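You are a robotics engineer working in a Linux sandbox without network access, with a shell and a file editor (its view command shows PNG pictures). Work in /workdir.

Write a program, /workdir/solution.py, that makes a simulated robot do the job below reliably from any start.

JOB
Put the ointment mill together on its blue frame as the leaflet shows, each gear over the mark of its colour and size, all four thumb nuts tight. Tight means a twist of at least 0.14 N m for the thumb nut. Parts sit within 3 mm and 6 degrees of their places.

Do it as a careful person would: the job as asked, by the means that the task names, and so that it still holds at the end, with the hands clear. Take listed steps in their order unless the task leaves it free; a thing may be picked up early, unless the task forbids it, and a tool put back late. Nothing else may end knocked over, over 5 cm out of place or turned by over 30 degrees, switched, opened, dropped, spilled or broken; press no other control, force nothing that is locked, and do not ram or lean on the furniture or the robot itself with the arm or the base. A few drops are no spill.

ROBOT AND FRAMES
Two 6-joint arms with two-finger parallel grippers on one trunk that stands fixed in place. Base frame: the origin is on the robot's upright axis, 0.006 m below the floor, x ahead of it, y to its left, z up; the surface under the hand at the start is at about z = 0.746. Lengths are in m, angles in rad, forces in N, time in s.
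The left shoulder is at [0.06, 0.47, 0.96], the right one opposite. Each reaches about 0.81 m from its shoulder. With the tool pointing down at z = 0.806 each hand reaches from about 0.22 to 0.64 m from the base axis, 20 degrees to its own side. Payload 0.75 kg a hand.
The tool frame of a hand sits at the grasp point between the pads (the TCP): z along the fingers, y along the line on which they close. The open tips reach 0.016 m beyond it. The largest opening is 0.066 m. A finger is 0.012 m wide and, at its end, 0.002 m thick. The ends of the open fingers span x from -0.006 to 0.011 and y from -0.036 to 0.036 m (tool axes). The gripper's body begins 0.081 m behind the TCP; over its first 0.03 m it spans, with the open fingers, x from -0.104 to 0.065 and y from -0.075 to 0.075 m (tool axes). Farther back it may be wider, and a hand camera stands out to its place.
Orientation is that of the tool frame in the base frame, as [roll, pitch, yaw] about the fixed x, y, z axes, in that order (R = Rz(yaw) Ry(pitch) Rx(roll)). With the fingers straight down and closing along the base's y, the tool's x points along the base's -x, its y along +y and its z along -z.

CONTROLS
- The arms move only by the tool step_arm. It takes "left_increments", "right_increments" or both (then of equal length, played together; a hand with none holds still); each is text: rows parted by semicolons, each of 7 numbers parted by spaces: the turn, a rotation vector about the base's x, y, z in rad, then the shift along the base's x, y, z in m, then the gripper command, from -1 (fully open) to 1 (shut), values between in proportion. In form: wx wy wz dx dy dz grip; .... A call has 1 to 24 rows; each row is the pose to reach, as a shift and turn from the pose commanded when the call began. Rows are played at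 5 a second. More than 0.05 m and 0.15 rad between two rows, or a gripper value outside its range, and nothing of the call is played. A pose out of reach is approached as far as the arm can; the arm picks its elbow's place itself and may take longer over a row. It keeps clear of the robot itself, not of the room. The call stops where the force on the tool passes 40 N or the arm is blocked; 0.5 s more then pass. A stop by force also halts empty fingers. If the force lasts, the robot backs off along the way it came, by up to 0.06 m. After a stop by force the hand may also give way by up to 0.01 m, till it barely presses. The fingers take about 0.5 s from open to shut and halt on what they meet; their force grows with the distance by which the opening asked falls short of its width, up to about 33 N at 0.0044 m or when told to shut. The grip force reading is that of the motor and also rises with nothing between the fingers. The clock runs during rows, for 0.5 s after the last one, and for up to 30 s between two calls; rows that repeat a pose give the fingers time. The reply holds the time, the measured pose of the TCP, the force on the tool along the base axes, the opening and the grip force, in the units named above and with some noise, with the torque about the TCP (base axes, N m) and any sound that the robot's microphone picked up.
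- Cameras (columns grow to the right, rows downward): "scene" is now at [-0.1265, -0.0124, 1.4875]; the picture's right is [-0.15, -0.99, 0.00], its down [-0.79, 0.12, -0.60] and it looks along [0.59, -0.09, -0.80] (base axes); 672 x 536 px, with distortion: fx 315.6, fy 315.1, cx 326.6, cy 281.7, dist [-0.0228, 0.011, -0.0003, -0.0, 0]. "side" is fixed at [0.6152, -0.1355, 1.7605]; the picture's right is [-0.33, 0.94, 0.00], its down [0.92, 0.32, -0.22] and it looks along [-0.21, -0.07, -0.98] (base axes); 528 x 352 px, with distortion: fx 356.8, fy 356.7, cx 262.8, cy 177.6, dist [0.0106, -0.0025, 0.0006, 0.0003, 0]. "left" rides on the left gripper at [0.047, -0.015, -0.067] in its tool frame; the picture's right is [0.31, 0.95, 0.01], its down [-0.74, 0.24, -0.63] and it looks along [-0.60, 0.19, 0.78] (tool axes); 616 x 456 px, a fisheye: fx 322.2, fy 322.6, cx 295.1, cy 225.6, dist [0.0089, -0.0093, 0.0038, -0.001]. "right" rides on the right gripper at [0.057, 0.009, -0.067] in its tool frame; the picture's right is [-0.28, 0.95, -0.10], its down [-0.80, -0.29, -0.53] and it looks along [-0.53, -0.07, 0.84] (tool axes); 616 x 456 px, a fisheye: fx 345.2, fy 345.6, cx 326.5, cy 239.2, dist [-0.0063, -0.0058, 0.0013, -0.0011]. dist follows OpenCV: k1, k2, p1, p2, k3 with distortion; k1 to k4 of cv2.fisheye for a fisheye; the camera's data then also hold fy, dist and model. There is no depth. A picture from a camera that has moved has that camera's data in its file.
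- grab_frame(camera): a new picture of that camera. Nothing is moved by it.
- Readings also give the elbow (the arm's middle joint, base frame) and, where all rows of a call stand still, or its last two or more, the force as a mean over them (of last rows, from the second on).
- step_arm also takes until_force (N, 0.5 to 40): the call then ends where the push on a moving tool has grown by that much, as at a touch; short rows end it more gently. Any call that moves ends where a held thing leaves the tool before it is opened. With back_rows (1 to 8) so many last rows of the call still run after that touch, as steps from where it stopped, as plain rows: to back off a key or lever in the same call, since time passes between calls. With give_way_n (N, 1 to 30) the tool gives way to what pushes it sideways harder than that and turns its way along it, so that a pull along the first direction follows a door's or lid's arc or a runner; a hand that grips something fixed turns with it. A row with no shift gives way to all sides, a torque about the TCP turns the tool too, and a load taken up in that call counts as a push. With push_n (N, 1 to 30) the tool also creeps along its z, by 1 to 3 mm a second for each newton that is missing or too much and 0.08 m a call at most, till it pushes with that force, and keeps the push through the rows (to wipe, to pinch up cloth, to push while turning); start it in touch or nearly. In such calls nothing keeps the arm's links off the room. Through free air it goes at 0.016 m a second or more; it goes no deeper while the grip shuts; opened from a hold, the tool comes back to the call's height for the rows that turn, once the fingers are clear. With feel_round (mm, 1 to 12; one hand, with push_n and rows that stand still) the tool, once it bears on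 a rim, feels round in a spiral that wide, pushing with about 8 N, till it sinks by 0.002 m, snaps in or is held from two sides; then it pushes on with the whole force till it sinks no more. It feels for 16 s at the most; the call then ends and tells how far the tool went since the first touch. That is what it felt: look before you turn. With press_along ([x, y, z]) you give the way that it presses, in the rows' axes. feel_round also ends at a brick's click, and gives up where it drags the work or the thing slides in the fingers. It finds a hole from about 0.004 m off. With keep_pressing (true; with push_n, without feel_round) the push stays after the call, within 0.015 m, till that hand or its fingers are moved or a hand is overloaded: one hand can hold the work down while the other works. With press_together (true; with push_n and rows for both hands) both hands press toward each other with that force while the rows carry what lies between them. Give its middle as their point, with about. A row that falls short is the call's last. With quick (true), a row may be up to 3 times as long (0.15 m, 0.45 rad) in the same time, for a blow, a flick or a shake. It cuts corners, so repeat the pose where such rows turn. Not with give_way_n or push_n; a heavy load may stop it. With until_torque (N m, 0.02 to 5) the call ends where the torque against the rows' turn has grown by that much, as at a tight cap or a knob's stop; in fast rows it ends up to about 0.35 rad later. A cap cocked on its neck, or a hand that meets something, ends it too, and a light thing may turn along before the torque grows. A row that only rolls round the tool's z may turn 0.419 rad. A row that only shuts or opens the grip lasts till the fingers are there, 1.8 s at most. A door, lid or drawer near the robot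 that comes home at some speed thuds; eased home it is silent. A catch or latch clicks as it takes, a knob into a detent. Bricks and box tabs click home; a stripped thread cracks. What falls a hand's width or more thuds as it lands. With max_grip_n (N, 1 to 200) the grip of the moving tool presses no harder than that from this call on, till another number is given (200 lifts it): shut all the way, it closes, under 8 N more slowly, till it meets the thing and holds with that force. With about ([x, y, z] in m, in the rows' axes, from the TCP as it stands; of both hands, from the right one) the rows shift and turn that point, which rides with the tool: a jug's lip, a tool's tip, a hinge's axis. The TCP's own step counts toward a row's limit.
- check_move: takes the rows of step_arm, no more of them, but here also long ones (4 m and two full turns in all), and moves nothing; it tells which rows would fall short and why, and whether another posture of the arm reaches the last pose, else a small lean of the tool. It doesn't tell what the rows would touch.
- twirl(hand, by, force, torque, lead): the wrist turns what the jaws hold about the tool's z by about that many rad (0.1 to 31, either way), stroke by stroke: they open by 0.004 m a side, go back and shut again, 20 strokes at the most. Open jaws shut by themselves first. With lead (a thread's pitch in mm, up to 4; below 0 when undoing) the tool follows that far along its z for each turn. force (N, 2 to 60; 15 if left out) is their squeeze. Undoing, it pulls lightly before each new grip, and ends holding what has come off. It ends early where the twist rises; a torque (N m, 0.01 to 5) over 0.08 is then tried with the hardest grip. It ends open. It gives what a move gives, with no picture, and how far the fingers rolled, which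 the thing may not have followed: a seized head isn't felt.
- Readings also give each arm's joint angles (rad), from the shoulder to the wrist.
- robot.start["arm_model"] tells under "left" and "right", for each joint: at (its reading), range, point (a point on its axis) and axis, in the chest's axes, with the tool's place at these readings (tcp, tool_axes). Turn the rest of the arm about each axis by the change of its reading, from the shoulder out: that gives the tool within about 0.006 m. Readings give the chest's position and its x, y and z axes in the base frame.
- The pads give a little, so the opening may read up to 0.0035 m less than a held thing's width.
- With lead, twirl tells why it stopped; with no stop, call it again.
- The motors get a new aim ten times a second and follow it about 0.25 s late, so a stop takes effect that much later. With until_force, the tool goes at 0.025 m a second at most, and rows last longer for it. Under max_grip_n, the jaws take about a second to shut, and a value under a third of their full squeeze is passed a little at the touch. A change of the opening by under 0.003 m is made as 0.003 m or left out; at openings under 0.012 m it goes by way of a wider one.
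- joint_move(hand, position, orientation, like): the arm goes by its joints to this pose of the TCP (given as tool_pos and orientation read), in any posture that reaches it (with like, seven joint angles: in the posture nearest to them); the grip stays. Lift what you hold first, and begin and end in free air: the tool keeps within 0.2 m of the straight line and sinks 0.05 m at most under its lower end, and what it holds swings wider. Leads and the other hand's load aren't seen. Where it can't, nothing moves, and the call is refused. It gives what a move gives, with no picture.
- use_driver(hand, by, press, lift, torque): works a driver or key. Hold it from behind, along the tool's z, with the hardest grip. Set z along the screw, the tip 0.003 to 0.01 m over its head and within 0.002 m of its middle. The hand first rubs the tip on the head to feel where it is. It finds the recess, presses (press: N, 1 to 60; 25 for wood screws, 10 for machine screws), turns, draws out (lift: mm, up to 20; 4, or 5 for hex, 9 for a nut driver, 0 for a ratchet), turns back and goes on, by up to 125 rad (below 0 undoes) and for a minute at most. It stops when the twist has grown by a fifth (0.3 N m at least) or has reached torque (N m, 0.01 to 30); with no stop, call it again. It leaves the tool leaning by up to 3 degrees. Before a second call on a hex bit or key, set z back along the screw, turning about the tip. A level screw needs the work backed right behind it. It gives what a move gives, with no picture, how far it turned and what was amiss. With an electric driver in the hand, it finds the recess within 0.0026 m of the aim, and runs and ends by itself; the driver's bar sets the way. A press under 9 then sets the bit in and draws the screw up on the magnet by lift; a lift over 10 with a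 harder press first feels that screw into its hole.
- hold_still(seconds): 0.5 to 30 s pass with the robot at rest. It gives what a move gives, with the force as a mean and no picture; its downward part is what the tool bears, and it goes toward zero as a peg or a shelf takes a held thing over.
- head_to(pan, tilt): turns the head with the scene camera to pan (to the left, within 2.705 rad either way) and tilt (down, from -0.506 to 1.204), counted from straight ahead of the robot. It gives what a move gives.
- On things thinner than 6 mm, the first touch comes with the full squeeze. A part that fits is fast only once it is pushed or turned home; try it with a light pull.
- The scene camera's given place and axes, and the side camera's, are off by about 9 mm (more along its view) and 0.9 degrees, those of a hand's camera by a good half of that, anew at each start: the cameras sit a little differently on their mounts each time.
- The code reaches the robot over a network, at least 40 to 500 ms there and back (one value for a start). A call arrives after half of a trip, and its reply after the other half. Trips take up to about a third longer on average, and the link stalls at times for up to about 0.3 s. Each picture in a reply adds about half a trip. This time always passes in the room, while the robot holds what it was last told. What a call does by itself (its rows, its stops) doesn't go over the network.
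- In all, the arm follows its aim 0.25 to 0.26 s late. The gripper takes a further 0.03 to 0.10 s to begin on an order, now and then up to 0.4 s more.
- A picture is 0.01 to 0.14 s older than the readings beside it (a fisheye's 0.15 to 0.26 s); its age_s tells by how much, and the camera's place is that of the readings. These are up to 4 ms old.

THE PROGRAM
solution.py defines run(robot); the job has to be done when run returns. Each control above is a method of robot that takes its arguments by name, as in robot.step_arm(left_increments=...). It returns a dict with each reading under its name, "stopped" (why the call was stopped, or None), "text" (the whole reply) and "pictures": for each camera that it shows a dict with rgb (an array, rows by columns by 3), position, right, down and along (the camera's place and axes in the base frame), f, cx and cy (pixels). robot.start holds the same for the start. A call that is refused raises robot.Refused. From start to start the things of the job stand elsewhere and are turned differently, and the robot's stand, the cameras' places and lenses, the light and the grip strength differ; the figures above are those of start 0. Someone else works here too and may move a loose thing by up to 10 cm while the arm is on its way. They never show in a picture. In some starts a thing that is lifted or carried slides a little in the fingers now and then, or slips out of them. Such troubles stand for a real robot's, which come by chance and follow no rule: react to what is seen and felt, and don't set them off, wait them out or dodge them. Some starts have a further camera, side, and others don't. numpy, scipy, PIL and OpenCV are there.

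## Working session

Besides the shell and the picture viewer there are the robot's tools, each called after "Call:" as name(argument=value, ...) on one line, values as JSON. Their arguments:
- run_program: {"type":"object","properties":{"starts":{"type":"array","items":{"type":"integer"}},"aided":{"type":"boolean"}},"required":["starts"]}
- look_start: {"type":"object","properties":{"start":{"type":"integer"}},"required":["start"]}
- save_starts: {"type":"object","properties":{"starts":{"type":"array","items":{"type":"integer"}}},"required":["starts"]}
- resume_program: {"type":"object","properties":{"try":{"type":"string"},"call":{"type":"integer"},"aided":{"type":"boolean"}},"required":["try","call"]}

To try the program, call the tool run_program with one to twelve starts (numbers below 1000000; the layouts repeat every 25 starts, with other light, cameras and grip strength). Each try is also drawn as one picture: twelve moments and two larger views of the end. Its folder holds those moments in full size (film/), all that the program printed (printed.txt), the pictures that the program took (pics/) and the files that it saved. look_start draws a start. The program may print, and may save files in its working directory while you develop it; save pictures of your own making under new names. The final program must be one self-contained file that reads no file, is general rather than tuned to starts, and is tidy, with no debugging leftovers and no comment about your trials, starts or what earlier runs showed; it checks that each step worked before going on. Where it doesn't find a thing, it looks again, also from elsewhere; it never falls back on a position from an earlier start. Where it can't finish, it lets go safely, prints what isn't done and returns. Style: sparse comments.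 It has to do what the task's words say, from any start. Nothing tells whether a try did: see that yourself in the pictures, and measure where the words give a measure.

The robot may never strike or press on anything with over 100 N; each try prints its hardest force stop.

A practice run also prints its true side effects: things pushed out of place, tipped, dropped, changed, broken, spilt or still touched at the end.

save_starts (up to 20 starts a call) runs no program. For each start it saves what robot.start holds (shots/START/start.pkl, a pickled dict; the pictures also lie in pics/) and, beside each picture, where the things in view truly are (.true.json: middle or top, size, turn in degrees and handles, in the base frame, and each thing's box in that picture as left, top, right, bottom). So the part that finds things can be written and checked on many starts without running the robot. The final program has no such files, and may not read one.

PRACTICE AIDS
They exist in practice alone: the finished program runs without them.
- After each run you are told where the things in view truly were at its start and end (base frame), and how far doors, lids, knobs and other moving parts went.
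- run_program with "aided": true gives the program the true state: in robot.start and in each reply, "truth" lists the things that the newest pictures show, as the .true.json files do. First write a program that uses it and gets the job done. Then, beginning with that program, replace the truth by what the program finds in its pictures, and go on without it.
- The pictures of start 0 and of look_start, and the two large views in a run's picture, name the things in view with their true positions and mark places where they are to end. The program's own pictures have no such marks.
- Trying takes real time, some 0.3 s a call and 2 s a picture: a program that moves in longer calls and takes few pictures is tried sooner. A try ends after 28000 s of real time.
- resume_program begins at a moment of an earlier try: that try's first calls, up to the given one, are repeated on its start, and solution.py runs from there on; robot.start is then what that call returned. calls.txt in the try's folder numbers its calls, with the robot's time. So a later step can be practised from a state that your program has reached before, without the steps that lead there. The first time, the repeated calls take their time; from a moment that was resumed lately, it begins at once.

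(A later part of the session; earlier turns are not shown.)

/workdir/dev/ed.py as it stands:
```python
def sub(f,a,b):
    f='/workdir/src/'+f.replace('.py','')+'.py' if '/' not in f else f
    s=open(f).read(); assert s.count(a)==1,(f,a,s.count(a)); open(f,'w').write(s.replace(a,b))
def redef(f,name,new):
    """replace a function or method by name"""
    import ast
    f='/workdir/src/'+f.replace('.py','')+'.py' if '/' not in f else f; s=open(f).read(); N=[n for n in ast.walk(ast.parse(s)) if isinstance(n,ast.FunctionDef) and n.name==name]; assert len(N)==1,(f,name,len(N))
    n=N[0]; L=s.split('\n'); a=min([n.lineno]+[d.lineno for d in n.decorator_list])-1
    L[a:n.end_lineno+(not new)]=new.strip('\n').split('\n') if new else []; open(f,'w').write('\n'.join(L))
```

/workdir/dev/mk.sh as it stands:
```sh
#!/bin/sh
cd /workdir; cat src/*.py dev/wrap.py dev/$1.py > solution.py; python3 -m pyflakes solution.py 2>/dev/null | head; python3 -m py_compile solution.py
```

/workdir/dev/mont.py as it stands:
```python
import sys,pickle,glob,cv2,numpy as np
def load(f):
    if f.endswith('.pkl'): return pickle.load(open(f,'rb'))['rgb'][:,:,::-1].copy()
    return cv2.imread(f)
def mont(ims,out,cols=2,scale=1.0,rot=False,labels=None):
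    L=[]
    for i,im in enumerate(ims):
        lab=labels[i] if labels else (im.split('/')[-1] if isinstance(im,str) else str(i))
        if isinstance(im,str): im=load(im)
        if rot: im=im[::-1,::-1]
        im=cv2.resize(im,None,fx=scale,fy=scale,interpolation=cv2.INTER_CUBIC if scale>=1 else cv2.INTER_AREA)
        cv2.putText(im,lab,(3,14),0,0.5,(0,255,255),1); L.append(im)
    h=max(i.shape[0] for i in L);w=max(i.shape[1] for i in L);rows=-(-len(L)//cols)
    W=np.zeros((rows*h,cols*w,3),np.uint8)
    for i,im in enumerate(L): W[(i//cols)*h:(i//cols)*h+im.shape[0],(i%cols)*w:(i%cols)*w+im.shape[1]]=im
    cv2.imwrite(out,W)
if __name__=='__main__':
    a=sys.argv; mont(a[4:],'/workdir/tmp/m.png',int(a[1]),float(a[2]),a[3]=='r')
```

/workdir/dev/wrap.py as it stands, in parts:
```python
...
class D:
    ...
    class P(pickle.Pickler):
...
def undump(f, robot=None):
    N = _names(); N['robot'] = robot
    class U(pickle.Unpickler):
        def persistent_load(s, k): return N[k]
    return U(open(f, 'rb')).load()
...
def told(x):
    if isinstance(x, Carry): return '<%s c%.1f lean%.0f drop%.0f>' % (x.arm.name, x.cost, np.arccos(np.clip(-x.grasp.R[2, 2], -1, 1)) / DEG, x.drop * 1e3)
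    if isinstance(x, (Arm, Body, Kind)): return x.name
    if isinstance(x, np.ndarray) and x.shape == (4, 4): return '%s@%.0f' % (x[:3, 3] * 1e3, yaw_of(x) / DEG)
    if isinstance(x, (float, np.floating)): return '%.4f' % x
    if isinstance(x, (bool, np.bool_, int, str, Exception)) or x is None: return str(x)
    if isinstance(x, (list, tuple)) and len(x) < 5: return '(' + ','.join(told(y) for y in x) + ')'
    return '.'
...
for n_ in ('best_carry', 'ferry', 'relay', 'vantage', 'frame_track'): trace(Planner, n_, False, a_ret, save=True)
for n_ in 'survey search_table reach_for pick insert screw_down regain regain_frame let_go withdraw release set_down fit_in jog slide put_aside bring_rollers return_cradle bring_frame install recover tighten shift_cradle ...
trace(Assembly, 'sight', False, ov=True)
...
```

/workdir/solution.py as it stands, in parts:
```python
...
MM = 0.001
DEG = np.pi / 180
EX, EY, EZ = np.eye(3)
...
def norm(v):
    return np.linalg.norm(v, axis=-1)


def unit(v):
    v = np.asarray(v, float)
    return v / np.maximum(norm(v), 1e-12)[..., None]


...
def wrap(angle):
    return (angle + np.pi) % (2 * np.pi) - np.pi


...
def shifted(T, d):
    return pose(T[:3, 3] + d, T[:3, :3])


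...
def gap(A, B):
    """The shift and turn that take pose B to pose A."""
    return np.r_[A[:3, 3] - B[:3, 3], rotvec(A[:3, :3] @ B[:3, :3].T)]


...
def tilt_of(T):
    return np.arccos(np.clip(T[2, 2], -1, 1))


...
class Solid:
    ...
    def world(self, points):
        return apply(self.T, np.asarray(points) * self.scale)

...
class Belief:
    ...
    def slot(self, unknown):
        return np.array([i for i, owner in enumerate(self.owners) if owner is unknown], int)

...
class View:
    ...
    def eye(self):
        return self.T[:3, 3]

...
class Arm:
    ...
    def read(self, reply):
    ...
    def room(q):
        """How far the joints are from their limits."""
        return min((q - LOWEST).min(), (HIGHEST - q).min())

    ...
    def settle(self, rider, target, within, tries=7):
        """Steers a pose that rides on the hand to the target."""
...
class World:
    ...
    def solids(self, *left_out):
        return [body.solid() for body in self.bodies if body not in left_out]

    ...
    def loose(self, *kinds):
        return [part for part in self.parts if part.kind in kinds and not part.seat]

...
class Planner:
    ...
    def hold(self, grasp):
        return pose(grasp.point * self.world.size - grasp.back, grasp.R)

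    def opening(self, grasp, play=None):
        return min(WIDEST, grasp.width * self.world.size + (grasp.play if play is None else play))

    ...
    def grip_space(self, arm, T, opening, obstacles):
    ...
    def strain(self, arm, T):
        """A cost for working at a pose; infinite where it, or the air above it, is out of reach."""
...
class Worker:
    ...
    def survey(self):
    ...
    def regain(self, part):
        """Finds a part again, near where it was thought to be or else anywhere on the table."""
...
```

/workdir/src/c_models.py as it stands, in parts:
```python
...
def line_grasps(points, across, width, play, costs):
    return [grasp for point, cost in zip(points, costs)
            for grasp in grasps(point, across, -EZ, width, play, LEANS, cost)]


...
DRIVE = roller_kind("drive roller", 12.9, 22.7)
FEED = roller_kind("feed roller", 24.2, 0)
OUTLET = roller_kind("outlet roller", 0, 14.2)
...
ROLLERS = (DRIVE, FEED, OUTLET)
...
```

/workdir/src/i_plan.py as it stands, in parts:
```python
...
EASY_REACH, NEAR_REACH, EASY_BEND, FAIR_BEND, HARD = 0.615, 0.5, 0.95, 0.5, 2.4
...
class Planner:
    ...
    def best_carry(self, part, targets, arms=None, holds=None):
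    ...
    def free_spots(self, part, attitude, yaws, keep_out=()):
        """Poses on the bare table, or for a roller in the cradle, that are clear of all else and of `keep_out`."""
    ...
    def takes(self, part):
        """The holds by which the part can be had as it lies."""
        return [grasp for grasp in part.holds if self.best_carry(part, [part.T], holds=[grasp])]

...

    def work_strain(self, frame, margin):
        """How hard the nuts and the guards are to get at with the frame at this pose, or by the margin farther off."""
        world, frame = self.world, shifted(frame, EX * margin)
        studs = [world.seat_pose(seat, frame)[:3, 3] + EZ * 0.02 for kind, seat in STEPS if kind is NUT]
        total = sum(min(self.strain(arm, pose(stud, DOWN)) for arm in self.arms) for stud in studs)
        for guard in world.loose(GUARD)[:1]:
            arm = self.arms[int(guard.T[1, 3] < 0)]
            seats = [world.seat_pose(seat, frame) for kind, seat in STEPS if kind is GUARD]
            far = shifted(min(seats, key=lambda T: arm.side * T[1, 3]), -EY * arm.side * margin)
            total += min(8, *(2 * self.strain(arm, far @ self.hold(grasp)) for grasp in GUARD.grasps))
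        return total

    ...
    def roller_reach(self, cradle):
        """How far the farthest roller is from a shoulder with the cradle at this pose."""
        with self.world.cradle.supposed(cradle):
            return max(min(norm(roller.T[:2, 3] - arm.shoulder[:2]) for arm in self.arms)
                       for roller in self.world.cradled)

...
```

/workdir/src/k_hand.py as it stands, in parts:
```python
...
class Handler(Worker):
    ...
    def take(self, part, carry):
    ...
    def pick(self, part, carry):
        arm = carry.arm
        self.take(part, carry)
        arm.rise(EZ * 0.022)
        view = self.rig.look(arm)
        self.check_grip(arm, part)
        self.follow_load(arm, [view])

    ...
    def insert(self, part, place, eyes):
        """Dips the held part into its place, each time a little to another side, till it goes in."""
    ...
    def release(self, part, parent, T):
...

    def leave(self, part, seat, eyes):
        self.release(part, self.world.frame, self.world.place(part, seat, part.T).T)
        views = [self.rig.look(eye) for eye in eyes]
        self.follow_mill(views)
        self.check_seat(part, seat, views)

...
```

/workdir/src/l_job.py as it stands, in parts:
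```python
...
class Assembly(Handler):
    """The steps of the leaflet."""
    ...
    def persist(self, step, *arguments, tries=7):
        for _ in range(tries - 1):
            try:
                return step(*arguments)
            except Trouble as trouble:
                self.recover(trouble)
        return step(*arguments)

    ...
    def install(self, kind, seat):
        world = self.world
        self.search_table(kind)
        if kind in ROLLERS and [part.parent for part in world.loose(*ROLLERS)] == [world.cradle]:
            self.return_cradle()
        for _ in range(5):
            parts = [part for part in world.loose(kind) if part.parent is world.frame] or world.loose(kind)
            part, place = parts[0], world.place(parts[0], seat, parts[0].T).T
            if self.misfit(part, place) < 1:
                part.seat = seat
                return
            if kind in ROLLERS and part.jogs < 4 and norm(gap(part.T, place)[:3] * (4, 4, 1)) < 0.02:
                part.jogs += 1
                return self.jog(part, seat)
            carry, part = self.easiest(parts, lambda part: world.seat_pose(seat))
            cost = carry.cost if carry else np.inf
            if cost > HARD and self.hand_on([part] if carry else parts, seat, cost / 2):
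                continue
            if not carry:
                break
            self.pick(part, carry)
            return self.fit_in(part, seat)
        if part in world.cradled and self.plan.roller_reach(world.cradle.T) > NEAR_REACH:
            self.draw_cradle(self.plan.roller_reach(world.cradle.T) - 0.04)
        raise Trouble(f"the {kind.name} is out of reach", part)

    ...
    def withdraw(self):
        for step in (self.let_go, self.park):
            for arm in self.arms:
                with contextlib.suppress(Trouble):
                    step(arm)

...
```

View /workdir/tmp/m.png

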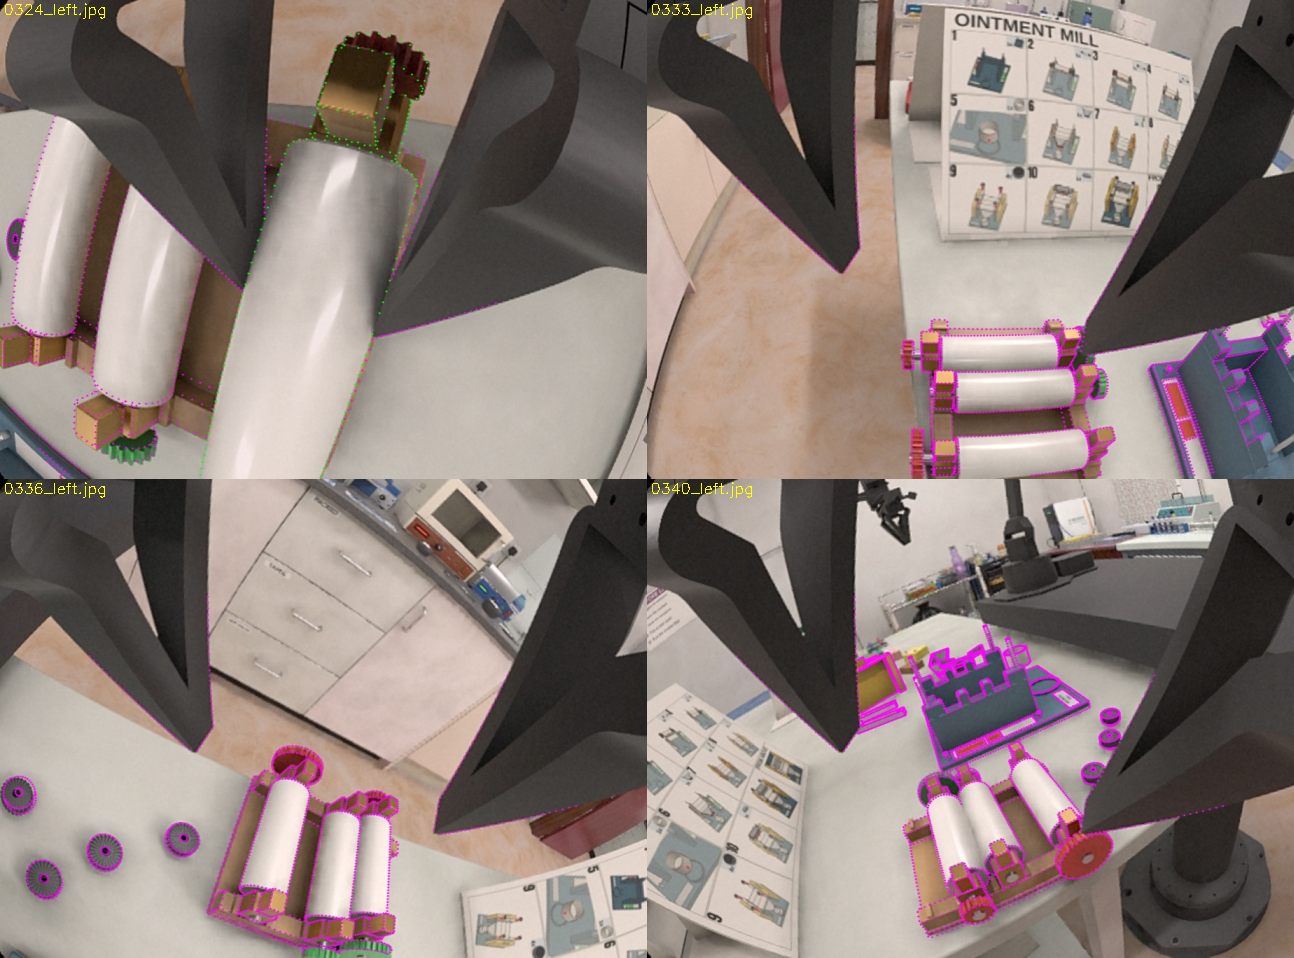

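```bash
cd /workdir && sed -n '/^Grasp/,$p' src/c_models.py | head -150; grep -n "def bearer" -A12 src/h_world.py; grep -n "def cradled" -B1 -A4 src/h_world.py; grep -n "def find" -A42 src/h_world.py; grep -n "def regain" -A22 src/j_work.py
```

```text
Grasp = namedtuple("Grasp", "R point back width play cost")
LEANS = range(-56, 57, 8)


class Kind:
    """A sort of part. It fits its place in `turns` attitudes, meets it `entry` above it and comes in by `gate`."""

    def __init__(self, name, shape, holds, turns=1, entry=0.0, gate=(0, 0, 0), weight=1.0):
        self.name, self.shape, self.grasps, self.turns, self.weight = name, shape, list(holds), turns, weight
        self.entry, self.gate = entry * MM, np.array(gate) * MM
        self.symmetries = [flat_pose(0, 0, 0, 2 * np.pi * i / turns) for i in range(turns)]
        self.attitudes, self.leanings, self.rescues = [np.eye(3)], [], []

    def topples(self, falls, *holds, leans=()):
        """Notes how it can lie or lean when fallen (by how many degrees, toward which side) and how it is held then."""
        for attitudes, angles in ((self.attitudes, falls), (self.leanings, leans)):
            attitudes += [rot(rot(EZ * side * DEG) @ EY * tilt * DEG) for tilt, side in sorted(angles)]
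        self.rescues = list(itertools.chain(*holds))


def grasps(point, across, into, width, play, leans, cost=0.0, tip=TIP):
    """Holds with the fingertips down to `point`, closing along `across` and leaning about that line."""
    for lean, flip in itertools.product(np.array(leans) * DEG, (1, -1)):
        y, z = flip * across, rot(across * lean) @ into
        R = np.c_[np.cross(y, z), y, z]
        yield Grasp(R, np.array(point) * MM, R @ tip + into * 5 * MM * abs(np.sin(lean)), width * MM, play * MM, cost)


def all_round(centre, across, depth, width, play, cost=0.0):
    """Holds from every side, closing along `across`, with the fingertips `depth` past the centre."""
    for angle in np.arange(0, 360, 15) * DEG:
        into = rot(across * angle) @ unit(np.cross(across, EZ if abs(across[2]) < 0.5 else EX))
        yield from grasps(centre + depth * into, across, into, width, play, [0], cost)


def diameters(height, depth, width, play):
    return [all_round(EZ * height, rot(EZ * yaw * DEG) @ EX, depth, width, play) for yaw in range(0, 180, 20)]


def roller_grasps(places=(-15, 0, 15), rolls=range(-42, 43, 7)):
    for x, roll in itertools.product(places, rolls):
        R = rot(EX * roll * DEG)
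        yield from grasps(x * EX - 7 * R[:, 2], R[:, 1], -R[:, 2], 36.2, 9, range(-40, 41, 10), abs(x) / 30)


def round_grasps(height, width, play, tip):
    for yaw in range(0, 180, 20):
        yield from grasps(EZ * height, rot(EZ * yaw * DEG) @ EX, -EZ, width, play, range(-40, 41, 10), tip=tip)


def chute_grasps():
    for side, along in itertools.product((-1, 1), (0.35, 0.5, 0.65)):
        point, across = (side * (17.3 + 30 * along), -28 + 44 * along, 44.1 + 20.3 * along), unit((44, -30 * side, 0))
        into = unit(np.cross((30 * side, 44, 20.3), across))
        yield from grasps(point, across, into, 2.2, 11, range(-50, 51, 10), 2 * (0.65 - along))


def stud_grasps():
    """Holds on the two front studs that leave room for the other hand."""
    for side, yaw, lean in itertools.product((-1, 1), range(0, 180, 15), LEANS):
        across, depth = rot(EZ * yaw * DEG) @ EY, min(0.026, 0.03 * np.cos(lean * DEG))
        for grasp in grasps((62 * side, -38, 119), across, -EZ, 5.8, 26, [lean], abs(across[0]), TIP - depth * EZ):
            if (side * (PALM.corners @ grasp.R[0] + grasp.point[0] - grasp.back[0])).min() > 0.028:
                yield grasp


def line_grasps(points, across, width, play, costs):
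    return [grasp for point, cost in zip(points, costs)
            for grasp in grasps(point, across, -EZ, width, play, LEANS, cost)]


def roller_kind(name, red, green):
    kind = Kind(name, roller_shape(red, green), roller_grasps(), 1, 24, (0, 0, 38), 13.0)
    kind.topples(itertools.product((25, 50, 85, 115), (-90, 90)), roller_grasps([0], range(50, 311, 10)))
    return kind


FRAME = Kind("frame", frame_shape(), stud_grasps())
DRIVE = roller_kind("drive roller", 12.9, 22.7)
FEED = roller_kind("feed roller", 24.2, 0)
OUTLET = roller_kind("outlet roller", 0, 14.2)
POT = Kind("pot", pot_shape(), round_grasps(15, 50, 16, TIP), 18, 5, (0, -3, 20))
CHUTE = Kind("chute", chute_shape(), chute_grasps(), 1, 10, (0, -4, 26))
GUARD = Kind("guard", guard_shape(), line_grasps([(6, 0, 104)], EX, 5.6, 20, [0]), 1, 10, (12, 0, 26))
BAR = Kind("clamp bar", bar_shape(), line_grasps([(0, y, 2.5) for y in (0, -20, 20)], EX, 18, 12, (0, 1, 1)), 1, 22,
           (0, 0, 38))
NUT = Kind("thumb nut", nut_shape(), round_grasps(3, 26, 14, TIP * EZ), 18, 3.2, (0, 0, 19))
HOPPER = Kind("hopper", hopper_shape(), line_grasps([(0, 0, 27)], EY, 46, 18, [0]), 2, 9, (0, 0, 32))
POT.topples([(90, 0), (180, 0)], *diameters(16, 6, 50, 16))
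NUT.topples([(45, 0), (90, 0), (180, 0)], *diameters(10.4, 1.5, 26, 14), all_round(EZ * 8.1, EZ, 3, 16.2, 14, 1))
BAR.topples([(45, 0), (45, 180), (90, 0), (90, 180), (175, -90)], all_round((0, 0, 6), EZ, 0, 11.9, 10))
GUARD.topples([(90, 0), (90, 180)], all_round((6, 0, 112), EY, 2, 43.4, 12),
              leans=itertools.product((12, 28, 50, 74), (0, 180)))
HOPPER.topples([(70, -90), (70, 90), (180, 90)],
               *(all_round((47.8 * side, 0, 35), unit((7, 0, -side)), 4, 2.1, 12) for side in (-1, 1)),
               *(all_round((61 * side, 0, 19.9), EZ, 5, 3.3, 12, 1) for side in (-1, 1)))
CHUTE.topples([(63, -90), (80, -30), (80, -150), (83, 90), (155, -90)], all_round((0, 0, 22), EX, 5, 43.8, 14),
              all_round((0, 0, 20), EY, 5, 17.6, 14), all_round((0, 11, 57.4), unit((0, -20.3, 44)), 3, 3, 10, 1))
ROLLERS = (DRIVE, FEED, OUTLET)
CRADLE, CRADLE_HEIGHT = cradle_shape(), 36 * MM
THREAD, PITCH, TIGHT = 6.2 * MM, 1.0 * MM, 0.205

# The leaflet's steps: a part, and where it is set on the frame (x, y, z in mm, turn in degrees).
STEPS = [(DRIVE, (0, 31, 82, 0)), (FEED, (0, 68, 82, 0)), (OUTLET, (0, -6, 82, 0)),
         (POT, (0, -87.4, 12, 0)), (CHUTE, (0, -43, 12, 0)),
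         (GUARD, (-87, 31, 12, 180)), (GUARD, (87, 31, 12, 0)),
         (BAR, (-62, 31, 112, 0)), (BAR, (62, 31, 112, 0)),
         *[(NUT, (x, y, 130.8, 0)) for y in (100, -38) for x in (62, -62)],
         (HOPPER, (0, 49.5, 105.7, 0))]


97:    def bearer(self, T):
98-        """What a loose part at this pose moves with."""
99-        slotted = tilt_of(T) < 10 * DEG and any(norm(gap(T, slot.T)[:3]) < 6 * MM for slot in self.slots)
100-        return self.cradle if slotted else self.table
101-
102-    def stands(self, part):
103-        """Whether the part is taken to stand squarely on the table."""
104-        return part.parent is self.table and tilt_of(part.T) < 0.1 * DEG and part.T[2, 3] < self.height + 5 * MM
105-
106-    def doubt(self, part, shift, turn, afresh=True):
107-        """Lets a part be off by about this much, in the ways in which it can move."""
108-        rise, tilt = (0.2 * MM, 0) if self.stands(part) else (np.clip(2 * MM, shift / 2, shift), turn)
109-        if afresh:
72-    @property
73:    def cradled(self):
74-        return [part for part in self.parts if part.parent is self.cradle]
75-
76-    def loose(self, *kinds):
77-        return [part for part in self.parts if part.kind in kinds and not part.seat]
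188:    def find(self, kind, views, region=WORKSPACE, count=1, fallen=False):
189-        """Looks for parts of one kind and adds those that it finds."""
190-        trials, found = self.upright_trials(kind, views, region, count), []
191-        for score, T in best_first(trials + (self.fallen_trials(kind, views, region) if fallen else [])):
192-            part = Part(kind, self, T)
193-            part.hang(self.bearer(T), shifted(T, EZ * max(0, self.height - part.solid().bottom)))
194-            inside = part.solid().world(part.shape.inside)
195-            if (score > PROOF.get(kind, 0.52) and len(found) < count
196-                    and all(solid.distance(inside, MM) > 0 for solid in self.solids(self.cradle))):
197-                self.parts.append(part)
198-                found.append(part)
199-        return found
200-
201-    def let_fall(self, part):
202-        """A part that has left the hand is first looked for in the free seat below it, if there is one."""
203-        part.hang(self.table, part.T)
204-        for seat in (seat for kind, seat in STEPS if kind is part.kind and not self.occupant(seat)):
205-            place = self.place(part, seat, part.T).T
206-            if norm(gap(place, part.T)[:2]) < 0.025:
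207-                part.hang(self.frame, place)
208-
209-    def forget(self, part):
210-        self.parts.remove(part)
211-        self.last_seen[part.kind] = part.T[:2, 3]
212-        self.belief.drop(part.offset)
213-
214-    def review(self, views, around):
215-        """Follows the loose parts near a place, which may have been knocked, and forgets those that are gone."""
216-        for part in self.loose(*KIT):
217-            if norm(part.T[:2, 3] - around) < 0.13:
218-                self.doubt(part, 4 * MM, 3 * DEG)
219-                if not self.track(part, views, 0.36):
220-                    self.forget(part)
221-
222-    def bound(self, overview):
223-        """Notes the stretch of table that the kit takes up, and the cradle under the rollers."""
224-        middles = np.array([body.solid().middle for body in self.bodies])
225-        ends = [body.solid().world(body.shape.corners)[:, 0].max() for body in [self.frame] + self.loose(*ROLLERS)]
226-        self.rear = max(*ends, middles[:, 0].max() + 0.03) + 0.01
227-        self.sides, self.overview = (middles[:, 1].min(), middles[:, 1].max() + 0.03), overview
228-        rollers = self.loose(*ROLLERS)
229-        x, y = np.mean([roller.T[:2, 3] for roller in rollers], 0)
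230-        self.cradle_home = flat_pose(x, y, self.height, yaw_of(rollers[0].T))
125:    def regain(self, part):
126-        """Finds a part again, near where it was thought to be or else anywhere on the table."""
127-        world, around = self.world, part.T[:2, 3]
128-        if part.parent is not world.table:
129-            world.doubt(part, 5 * MM, 8 * DEG)
130-            if world.track(part, self.look_over(*around, 3), 0.5):
131-                return
132-        world.forget(part)
133-        self.search_table(part.kind)
134-
135-    def follow(self, base, bodies, views):
136-        """Fits a base, by bodies that move with it, to new views."""
137-        before = self.belief.snapshot()
138-        for shift, turn in ((0.5 * MM, 0.2 * DEG), (6 * MM, 3 * DEG)):
139-            self.world.doubt(base, shift, turn, afresh=False)
140-            if fit(self.belief, [(view, body) for view in views for body in bodies], self.world.bodies)[0] > 0.5:
141-                return True
142-            self.belief.restore(before)
143-        return False
144-
145-    def follow_mill(self, views):
146-        return self.follow(self.world.frame, self.world.mill, views)
147-
148:    def regain_frame(self):
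149-        """Finds the frame again after it has moved."""
150-        world, frame = self.world, self.world.frame
151-        for arm in self.arms:
152-            self.park(arm)
153-        view, (x, y) = self.rig.overview(), frame.T[:2, 3]
154-        peaks = scan([view], frame, pose(EZ * world.height), ((x - 0.14, x + 0.14), (y - 0.14, y + 0.14)), [])
155-        world.doubt(frame, 6 * MM, 3 * DEG)
156-        world.track(frame, [view], 0.3, [frame.T] + [T for _, T in peaks[:4]])
157-        views = [self.look_from(arm, T) for arm in self.arms if not arm.load
158-                 for T in self.plan.tour(arm, frame.T[:3, 3] + EZ * 0.04, 1)]
159-        if not self.follow_mill(views):
160-            raise Trouble("the frame is not to be seen")
161-
162-    def follow_load(self, arm, views):
163-        """Fits the part in the hand, which may have slid in the fingers."""
164-        part = arm.load
165-        for slide, swivel, least in ((2 * MM, 3 * DEG, 0.55), (6 * MM, 12 * DEG, 0.37), (6 * MM, 25 * DEG, 0.42)):
166-            about_tips = np.linalg.solve(twist_matrix(part.offset.value), twist_matrix(pose(TIP * 0.6)))
167-            self.belief.start(part.offset, about_tips * [slide, 0.5 * MM, slide, swivel / 2, swivel, swivel / 3])
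168-            if self.world.track(part, views, least):
169-                return True
170-        return False
```

```bash
cd /workdir && cat dev/s6.py; grep -n "def line" -A6 src/a_geom.py; grep -n "def rise\|def glide\|def relax" -A12 src/g_arm.py; grep -n "def toppled\|def holds" -B1 -A4 src/*.py
```

```text
def scenario(robot):
    job = undump('/workdir/runs/039_start281/st/0358_best_carry.pkl', robot)[0]; D.job = job; D.n = 358; Part.jogs = 0
    bc = Planner.best_carry; Planner.best_carry = lambda s, p, t: bc(s, p, t, [job.arms[0]], [p.carry.grasp] if not p.jogs > 1 else None)
    job.persist(job.complete, *STEPS[1]); job.withdraw()
91:def line(A, B, spacing):
92-    """Poses from A, which is left out, to B."""
93-    step = gap(B, A)
94-    count = int(max(norm(step[:3]) / spacing, norm(step[3:]) / 0.1)) + 1
95-    return [nudged(A, step * (i + 1) / count) for i in range(count)]
96-
97-
209:    def glide(self, shift, pace=0.01):
210-        return self.follow(self.way(shift, pace=pace))
211-
212:    def rise(self, shift):
213-        """A straight move upward, aimed ahead by as much as the rising joints trail."""
214-        trail = RISING + RISING_LOADED * (self.load.kind.weight if self.load else 0)
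215-        return self.follow([self.solve(T) + trail for T in line(self.hand.T, shifted(self.hand.T, shift), 0.009)], 0.012)
216-
217-    def steer(self, step, about):
218-        """A small move. Each joint that turns adds scatter, so only those turn that are worth it."""
219-        slopes = CARE[:, None] * np.linalg.solve(twist_matrix(pose(about)), self.hand.parent.joint_twists())
220-        wanted = slopes @ wrap(self.solve(shifted(turned(self.hand.T, step[3:], about), step[:3])) - self.q)
221-        changes = np.linalg.pinv(slopes * JOINT_SETS[:, None]) @ wanted * JOINT_SETS
222-        costs = norm(changes @ slopes.T - wanted) ** 2 + JOINT_SETS @ (0.55 * SCATTER * norm(slopes.T)) ** 2
223-        change = changes[np.argmin(costs + 1e-4 * norm(changes) ** 2)]
224-        goal, bias, taken_up = self.q + change, self.bias, np.sign(change) * PLAY
--
252:    def relax(self, lower=0.0):
253-        """Takes the strain off the joints, except that the aim stays so much lower."""
254-        self.bias = self.bias + wrap(self.solve(shifted(self.hand.T, -EZ * lower)) - self.solve(self.hand.T))
255-        self.steer(np.zeros(6), self.hand.T[:3, 3])
256-
257-    def set_grip(self, opening):
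258-        self.grip = opening
259-        self.rig.play({self: [self.aim] * 2})
260-
261-    @property
262-    def holding(self):
263-        return self.grip == 0 and max(self.width - 8 * MM, 0.25 * self.width) < self.opening < self.width + 5 * MM
264-
src/h_world.py-16-    @property
src/h_world.py:17:    def toppled(self):
src/h_world.py-18-        return tilt_of(self.T) > 14 * DEG
src/h_world.py-19-
src/h_world.py-20-    @property
src/h_world.py:21:    def holds(self):
src/h_world.py-22-        return self.kind.grasps + self.kind.rescues if self.toppled else self.kind.grasps
src/h_world.py-23-
src/h_world.py-24-    def twins(self):
src/h_world.py-25-        """Its pose, and those that it may be mistaken for."""
```

```bash
cd /workdir && cat > tmp/e46.py <<'E'
import sys; sys.path.insert(0,'dev')
from ed import sub
sub('src/c_models.py','''ROLLERS = (DRIVE, FEED, OUTLET)
''','''ROLLERS = (DRIVE, FEED, OUTLET)
ROLLER_TABS = [line_grasps([(62 * end, 0, 19)], EY, 11.8, 16, [0]) for end in (-1, 1)]
''')
sub('src/i_plan.py','''    def work_strain(self''','''    def parting(self, roller):
        """For a roller that has fallen across the cradle, a carry of one end, by its tab, toward a free slot."""
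        slots = [T for T in self.free_spots(roller, np.eye(3), ())
                 if norm(gap(T, roller.T) * (1, 1, 1, 0, 0, 0.05)) < 0.04]
        ways = [((T - roller.T)[:3] @ np.r_[tab[0].point, 1] * (1, 1, 0), tab) for T in slots[:1] for tab in ROLLER_TABS]
        for way, tab in sorted(ways, key=lambda option: -norm(option[0])):
            carry = norm(way) > 8 * MM and self.best_carry(roller, [shifted(roller.T, way + EZ * 2 * MM)], holds=tab)
            if carry:
                return carry
        return None

    def work_strain(self''')
sub('src/k_hand.py','''    def leave(self''','''    def ease_apart(self, roller, carry):
        """Draws a roller by one end away from another that leaves the fingers no room."""
        self.take(roller, carry)
        carry.arm.settle(roller, carry.target, 1.5 * MM, 4)
        self.release(roller, self.world.table, carry.target)

    def leave(self''')
sub('src/l_job.py','''        if part in world.cradled and self.plan.roller_reach(world.cradle.T) > NEAR_REACH:
''','''        carry = kind in ROLLERS and self.plan.parting(part)
        if carry:
            self.ease_apart(part, carry)
        elif part in world.cradled and self.plan.roller_reach(world.cradle.T) > NEAR_REACH:
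''')
sub('dev/wrap.py','fit_in jog slide','fit_in jog ease_apart slide')
E
python3 tmp/e46.py
cat > dev/s7.py <<'E'
def scenario(robot):
    job = Assembly(robot); job.survey(); job.persist(job.bring_rollers); w = job.world
    r, o = w.loose(DRIVE)[0], w.loose(OUTLET)[0]; T = r.T
    c = job.plan.best_carry(r, [T]); job.pick(r, c)
    d = (o.T - T)[:3, 3]; c.arm.settle(r, shifted(T, d - unit(d) * 0.0355 + EZ * 0.022), MM, 5)
    job.release(r, w.table, r.T); job.regain(r)
    for _ in range(3):
        r = w.loose(DRIVE)[0]; n = len(job.plan.takes(r)); print('takes', n, told(r.T), round(tilt_of(r.T) / DEG), 'apart', round(norm(gap(r.T, o.T)[:3]) * 1e3))
        c = job.plan.parting(r); print(told(c))
        if (n and _) or not c: break
        job.ease_apart(r, c); job.regain(r)
    job.withdraw()
E
dev/mk.sh s7; cat > tmp/t46.py <<'E'
exec(open('/workdir/solution.py').read())
job = undump('/workdir/runs/045_start284/st/0340_relay.pkl')[0]; D.job = job
r = job.world.loose(DRIVE)[0]; t=time.time()
c = job.plan.parting(r); print(told(c), told(r.T), told(c.target), [told(s.T) for s in job.world.slots], time.time()-t)
print(job.plan.parting(job.world.loose(FEED)[0]))
E
python3 tmp/t46.py
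```

```text
   0     0 =best_carry drive roller <left c1.5 lean40 drop0>
<left c1.5 lean40 drop0> [517.1 104.2 781.9]@-98 [543.8  89.9 783.9]@-98 ['[543.   90.8 774.9]@-98', '[429.  107.7 774.9]@-98', '[485.4  99.1 775.1]@-98'] 0.031888723373413086
None
```

Call:
run_program(starts=[284])

```text
start 284: the program ran to its end; ended at 236 s after 112 calls; force stops 0; side effects: none; picture: runs/046_start284/film.png
truly, at the start (base frame, m): mill frame middle [0.51, -0.201, 0.802], turned -103.0 degrees; drive roller middle [0.595, 0.073, 0.777], turned -99.0 degrees; feed roller middle [0.481, 0.098, 0.777], turned -99.0 degrees; outlet roller middle [0.536, 0.075, 0.779], turned -99.0 degrees; clamp bar middle [0.561, -0.341, 0.75], turned -106.0 degrees; gear guard middle [0.534, -0.451, 0.796], turned -78.0 degrees; clamp bar middle [0.569, -0.395, 0.75], turned -99.0 degrees; gear guard middle [0.559, -0.507, 0.796], turned 85.0 degrees; hopper middle [0.359, -0.446, 0.76], turned -109.0 degrees; outlet chute middle [0.342, -0.323, 0.774], turned -15.0 degrees; catch pot middle [0.391, -0.028, 0.755], turned -61.0 degrees; thumb nut middle [0.278, 0.027, 0.747], turned 180.0 degrees; thumb nut middle [0.311, 0.063, 0.747], turned -177.0 degrees; thumb nut middle [0.316, -0.017, 0.747], turned 177.0 degrees; thumb nut middle [0.459, -0.015, 0.747], turned -173.0 degrees; roller cradle middle [0.537, 0.082, 0.753], turned -99.0 degrees
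truly, at the end (base frame, m): mill frame middle [0.51, -0.201, 0.802], turned -103.0 degrees; drive roller middle [0.518, 0.1, 0.779], turned -98.0 degrees; feed roller middle [0.432, 0.12, 0.777], turned -98.0 degrees; outlet roller middle [0.487, 0.096, 0.779], turned -98.0 degrees; clamp bar middle [0.561, -0.341, 0.75], turned -106.0 degrees; gear guard middle [0.534, -0.451, 0.796], turned -78.0 degrees; clamp bar middle [0.569, -0.395, 0.75], turned -99.0 degrees; gear guard middle [0.559, -0.507, 0.796], turned 85.0 degrees; hopper middle [0.359, -0.446, 0.76], turned -109.0 degrees; outlet chute middle [0.342, -0.323, 0.774], turned -15.0 degrees; catch pot middle [0.391, -0.028, 0.755], turned -61.0 degrees; thumb nut middle [0.278, 0.027, 0.747], turned 180.0 degrees; thumb nut middle [0.311, 0.063, 0.747], turned -177.0 degrees; thumb nut middle [0.316, -0.017, 0.747], turned 177.0 degrees; thumb nut middle [0.459, -0.015, 0.747], turned -173.0 degrees; epidermis block middle [0.413, -0.579, 0.749], turned -64.0 degrees
takes 0 [520.1  93.5 777.9]@-98 43 apart 33
None
calls 112 wall 400 cpu 197 MB 507
```

```bash
cd /workdir && cp tmp/final_045.py solution.py; d=$(ls -d runs/04[5-9]_start284 | tail -1); echo $d; grep -v "=best_carry\|=track drive" $d/log.txt | sed -n '/ease_apart/,$p' | cut -c1-170 | sed 's/  */ /g' | head -36
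```

```text
runs/046_start284
```

```bash
cd /workdir && R=runs/046_start284/ov; ls $R | tail -5; python3 dev/mont.py 2 0.75 n $(ls $R/* | tail -4); dev/mk.sh s7; cp solution.py tmp/dev46.py; cp tmp/final_045.py solution.py; cat > tmp/t46.py <<'E'
exec(open('/workdir/tmp/dev46.py').read())
job = undump('/workdir/runs/046_start284/end.pkl'); D.job = job; w=job.world; P=job.plan
r = w.loose(DRIVE)[0]; print(r.T[:3,2]*100, w.size)
print([told(T) for T in P.free_spots(r, np.eye(3), ())])
for tab in ROLLER_TABS:
  for g in tab:
    for arm in job.arms:
        T=r.T@P.hold(g); s=P.strain(arm,T)
        if np.isfinite(s): print(arm.name, g.point*1e3, g.R[:,2]*100, s, P.grip_space(arm,T,P.opening(g),w.solids(r))*1e3)
E
python3 tmp/t46.py
```

```text
0085_left.jpg
0095_left.jpg
0104_left.jpg
0107_left.jpg
0111_left.jpg
[-67.9  10.   72.8] 0.9277392491597524
['[546.3  90.1 774.7]@-98', '[546.3  90.1 774.7]@82']
left [-62.   0.  19.] [ 82.9   0.  -55.9] 1.8173906065368866 -5.098889206752055
left [-62.   0.  19.] [ 82.9   0.  -55.9] 1.56072890223593 -4.50978492760877
left [-62.   0.  19.] [ 74.3   0.  -66.9] 1.7651428694005236 -4.974429653752147
left [-62.   0.  19.] [ 74.3   0.  -66.9] 1.5152495441071832 -4.420465145342542
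left [-62.   0.  19.] [ 64.3   0.  -76.6] 1.7505530096814317 -4.544306044388366
left [-62.   0.  19.] [ 64.3   0.  -76.6] 1.5107315148966105 -4.273512899361198
left [-62.   0.  19.] [ 13.9   0.  -99. ] 1.9387451312645032 -2.769936545188208
left [-62.   0.  19.] [ 13.9   0.  -99. ] 2.236755951466326 -3.0605088257453437
left [-62.   0.  19.] [   0.    0. -100.] 0.8625782984711454 -2.402268481717609
left [-62.   0.  19.] [   0.    0. -100.] 1.151793994508147 -2.656397128225879
left [-62.   0.  19.] [-13.9   0.  -99. ] 0.7168534369018446 -3.2282241311205744
left [-62.   0.  19.] [-27.6   0.  -96.1] 0.7053114420472898 -4.006374157111282
left [-62.   0.  19.] [-40.7   0.  -91.4] 0.7309322779121199 -5.543182572241484
left [-62.   0.  19.] [-53.    0.  -84.8] 0.7864887702416168 -7.12179967911844
left [-62.   0.  19.] [-64.3   0.  -76.6] 0.8686754191921597 -9.510599937241203
left [-62.   0.  19.] [-74.3   0.  -66.9] 2.063095195080824 -14.17683646677806
left [62.  0. 19.] [ 82.9   0.  -55.9] 1.6931357379766467 -16.741110157867205
left [62.  0. 19.] [ 74.3   0.  -66.9] 1.910689063223747 -16.805219179769427
left [62.  0. 19.] [ 74.3   0.  -66.9] 1.6524236409314608 -16.424898047664563
left [62.  0. 19.] [ 27.6   0.  -96.1] 1.8444601898032542 -4.409100789637951
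left [62.  0. 19.] [ 27.6   0.  -96.1] 2.219657841164091 -5.5861751716616
left [62.  0. 19.] [ 13.9   0.  -99. ] 0.7233838511742366 -2.984911620104029
left [62.  0. 19.] [   0.    0. -100.] 0.6134818366383379 -2.6024667152915875
left [62.  0. 19.] [-13.9   0.  -99. ] 0.6014237689254893 -2.3511911315678424
right [62.  0. 19.] [-13.9   0.  -99. ] 1.4731331247455912 -2.5639432546604723
left [62.  0. 19.] [-27.6   0.  -96.1] 0.6197945653204321 -2.492144850571955
right [62.  0. 19.] [-27.6   0.  -96.1] 0.5838851990629796 -2.390870326707817
left [62.  0. 19.] [-40.7   0.  -91.4] 1.6670745504479931 -4.5179019326724505
right [62.  0. 19.] [-40.7   0.  -91.4] 1.0095358076899195 -4.517897068941651
right [62.  0. 19.] [-40.7   0.  -91.4] 0.7188534430364589 -2.9189270277587
right [62.  0. 19.] [-53.    0.  -84.8] 2.1245459829160604 -4.673065738002298
right [62.  0. 19.] [-53.    0.  -84.8] 1.8154254638383895 -4.03414563021681
right [62.  0. 19.] [-64.3   0.  -76.6] 3.6181539130186002 -4.340825839563102
```

View /workdir/tmp/m.png

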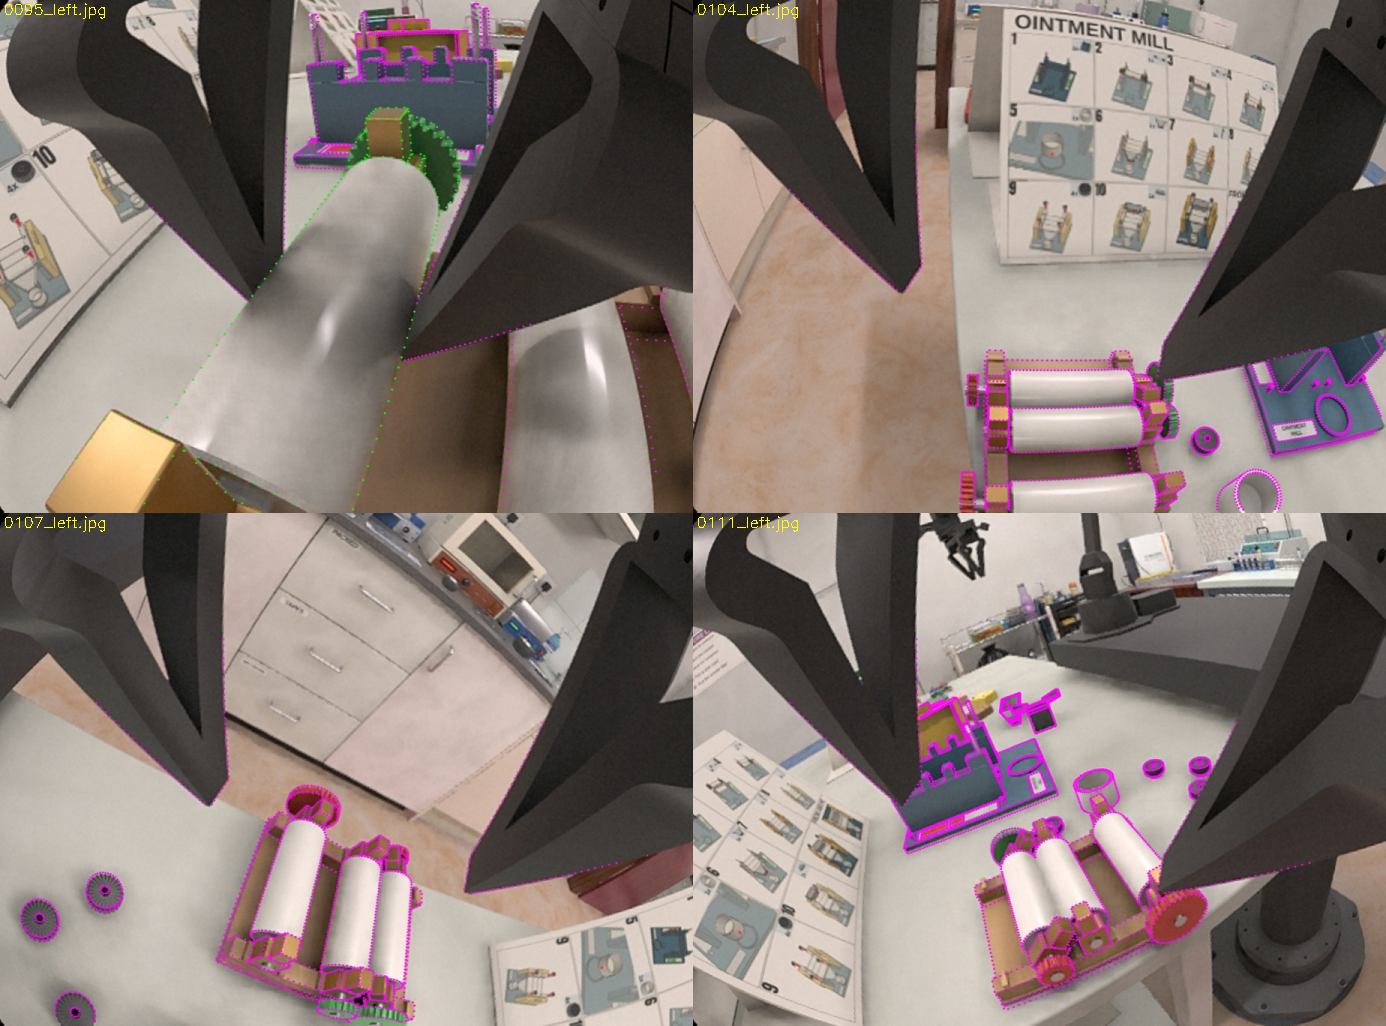

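```bash
cd /workdir && cat > tmp/e47.py <<'E'
import sys; sys.path.insert(0,'dev')
from ed import sub
sub('src/c_models.py','''ROLLER_TABS = [line_grasps([(62 * end, 0, 19)], EY, 11.8, 16, [0]) for end in (-1, 1)]
''','''ROLLER_TABS = [line_grasps([(x, 0, 19)], EY, 11.8, 16, [0]) + line_grasps([(x, 0, 21)], EX, 15.1, 12, [0])
               for x in (-62.1, 62.1)]
''')
E
python3 tmp/e47.py
cat > dev/s8.py <<'E'
def scenario(robot):
    job = undump('/workdir/runs/046_start284/end.pkl', robot); D.job = job; D.n = 112; w = job.world; o = w.loose(OUTLET)[0]
    for _ in range(3):
        r = w.loose(DRIVE)[0]; n = len(job.plan.takes(r)); print('takes', n, told(r.T), round(tilt_of(r.T) / DEG), 'apart', round(norm(gap(r.T, o.T)[:3]) * 1e3))
        c = job.plan.parting(r); print(told(c))
        if not c or _ == 2: break
        job.ease_apart(r, c); job.regain(r)
    job.withdraw()
E
dev/mk.sh s8; cat > tmp/t46.py <<'E'
exec(open('/workdir/solution.py').read())
for job in (undump('/workdir/runs/046_start284/end.pkl'), undump('/workdir/runs/045_start284/st/0340_relay.pkl')[0]):
    D.job = job; w=job.world; P=job.plan
    r = w.loose(DRIVE)[0]; c=P.parting(r); print(told(c), c.grasp.point*1e3, c.grasp.width, P.grip_space(c.arm,r.T@P.hold(c.grasp),P.opening(c.grasp),w.solids(r))*1e3)
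E
python3 tmp/t46.py; tail -2 runs/046_start284/calls.txt | cut -c1-100
```

```text
   0     0 =best_carry drive roller None
   0     0 =best_carry drive roller <left c0.1 lean32 drop0>
<left c0.1 lean32 drop0> [-62.1   0.   21. ] 0.0151 4.0
   0     0 =best_carry drive roller <left c1.5 lean40 drop0>
<left c1.5 lean40 drop0> [62.1  0.  19. ] 0.011800000000000001 4.0
111 201.5 s grab_frame
112 236.3 s step_arm
```

```bash
cd /workdir && grep -n "ROLLER_TABS" src/*.py && dev/mk.sh s8 && tail -8 solution.py && ls runs/046_start284
```

```text
src/c_models.py:250:ROLLER_TABS = [line_grasps([(x, 0, 19)], EY, 11.8, 16, [0]) + line_grasps([(x, 0, 21)], EX, 15.1, 12, [0])
src/i_plan.py:249:        ways = [((T - roller.T)[:3] @ np.r_[tab[0].point, 1] * (1, 1, 0), tab) for T in slots[:1] for tab in ROLLER_TABS]
def scenario(robot):
    job = undump('/workdir/runs/046_start284/end.pkl', robot); D.job = job; D.n = 112; w = job.world; o = w.loose(OUTLET)[0]
    for _ in range(3):
        r = w.loose(DRIVE)[0]; n = len(job.plan.takes(r)); print('takes', n, told(r.T), round(tilt_of(r.T) / DEG), 'apart', round(norm(gap(r.T, o.T)[:3]) * 1e3))
        c = job.plan.parting(r); print(told(c))
        if not c or _ == 2: break
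        job.ease_apart(r, c); job.regain(r)
    job.withdraw()
calls.txt
ck_0078_bring_rollers.pkl
end.pkl
film
film.png
log.txt
moves.txt
ov
pics
printed.txt
raw
solution.py
st
```

Call:
resume_program(try="046_start284", call=112)

```text
start 284: the program ran to its end; ended at 386 s after 58 calls; force stops 0; side effects: none; picture: runs/047_start284/film.png
truly, at the start (base frame, m): mill frame middle [0.51, -0.201, 0.802], turned -103.0 degrees; drive roller middle [0.595, 0.073, 0.777], turned -99.0 degrees; feed roller middle [0.481, 0.098, 0.777], turned -99.0 degrees; outlet roller middle [0.536, 0.075, 0.779], turned -99.0 degrees; clamp bar middle [0.561, -0.341, 0.75], turned -106.0 degrees; gear guard middle [0.534, -0.451, 0.796], turned -78.0 degrees; clamp bar middle [0.569, -0.395, 0.75], turned -99.0 degrees; gear guard middle [0.559, -0.507, 0.796], turned 85.0 degrees; hopper middle [0.359, -0.446, 0.76], turned -109.0 degrees; outlet chute middle [0.342, -0.323, 0.774], turned -15.0 degrees; catch pot middle [0.391, -0.028, 0.755], turned -61.0 degrees; thumb nut middle [0.278, 0.027, 0.747], turned 180.0 degrees; thumb nut middle [0.311, 0.063, 0.747], turned -177.0 degrees; thumb nut middle [0.316, -0.017, 0.747], turned 177.0 degrees; thumb nut middle [0.459, -0.015, 0.747], turned -173.0 degrees; roller cradle middle [0.537, 0.082, 0.753], turned -99.0 degrees
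truly, at the end (base frame, m): mill frame middle [0.51, -0.201, 0.802], turned -103.0 degrees; drive roller middle [0.544, 0.087, 0.778], turned -102.0 degrees; feed roller middle [0.46, 0.114, 0.777], turned -102.0 degrees; outlet roller middle [0.513, 0.086, 0.779], turned -102.0 degrees; clamp bar middle [0.561, -0.341, 0.75], turned -106.0 degrees; gear guard middle [0.534, -0.451, 0.796], turned -78.0 degrees; clamp bar middle [0.569, -0.395, 0.75], turned -99.0 degrees; gear guard middle [0.559, -0.507, 0.796], turned 85.0 degrees; hopper middle [0.359, -0.446, 0.76], turned -109.0 degrees; outlet chute middle [0.342, -0.323, 0.774], turned -15.0 degrees; catch pot middle [0.391, -0.028, 0.755], turned -61.0 degrees; thumb nut middle [0.278, 0.027, 0.747], turned 180.0 degrees; thumb nut middle [0.311, 0.063, 0.747], turned -177.0 degrees; thumb nut middle [0.316, -0.017, 0.747], turned 177.0 degrees; thumb nut middle [0.459, -0.015, 0.747], turned -173.0 degrees; epidermis block middle [0.413, -0.579, 0.749], turned -64.0 degrees
takes 0 [520.1  93.5 777.9]@-98 43 apart 33
<left c0.1 lean32 drop0>
takes 66 [542.2  82.8 778. ]@-101 58 apart 57
<left c0.1 lean48 drop0>
takes 85 [546.2  80.1 778. ]@-103 58 apart 68
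<left c0.1 lean48 drop0>
calls 170 wall 350 cpu 202 MB 253
```

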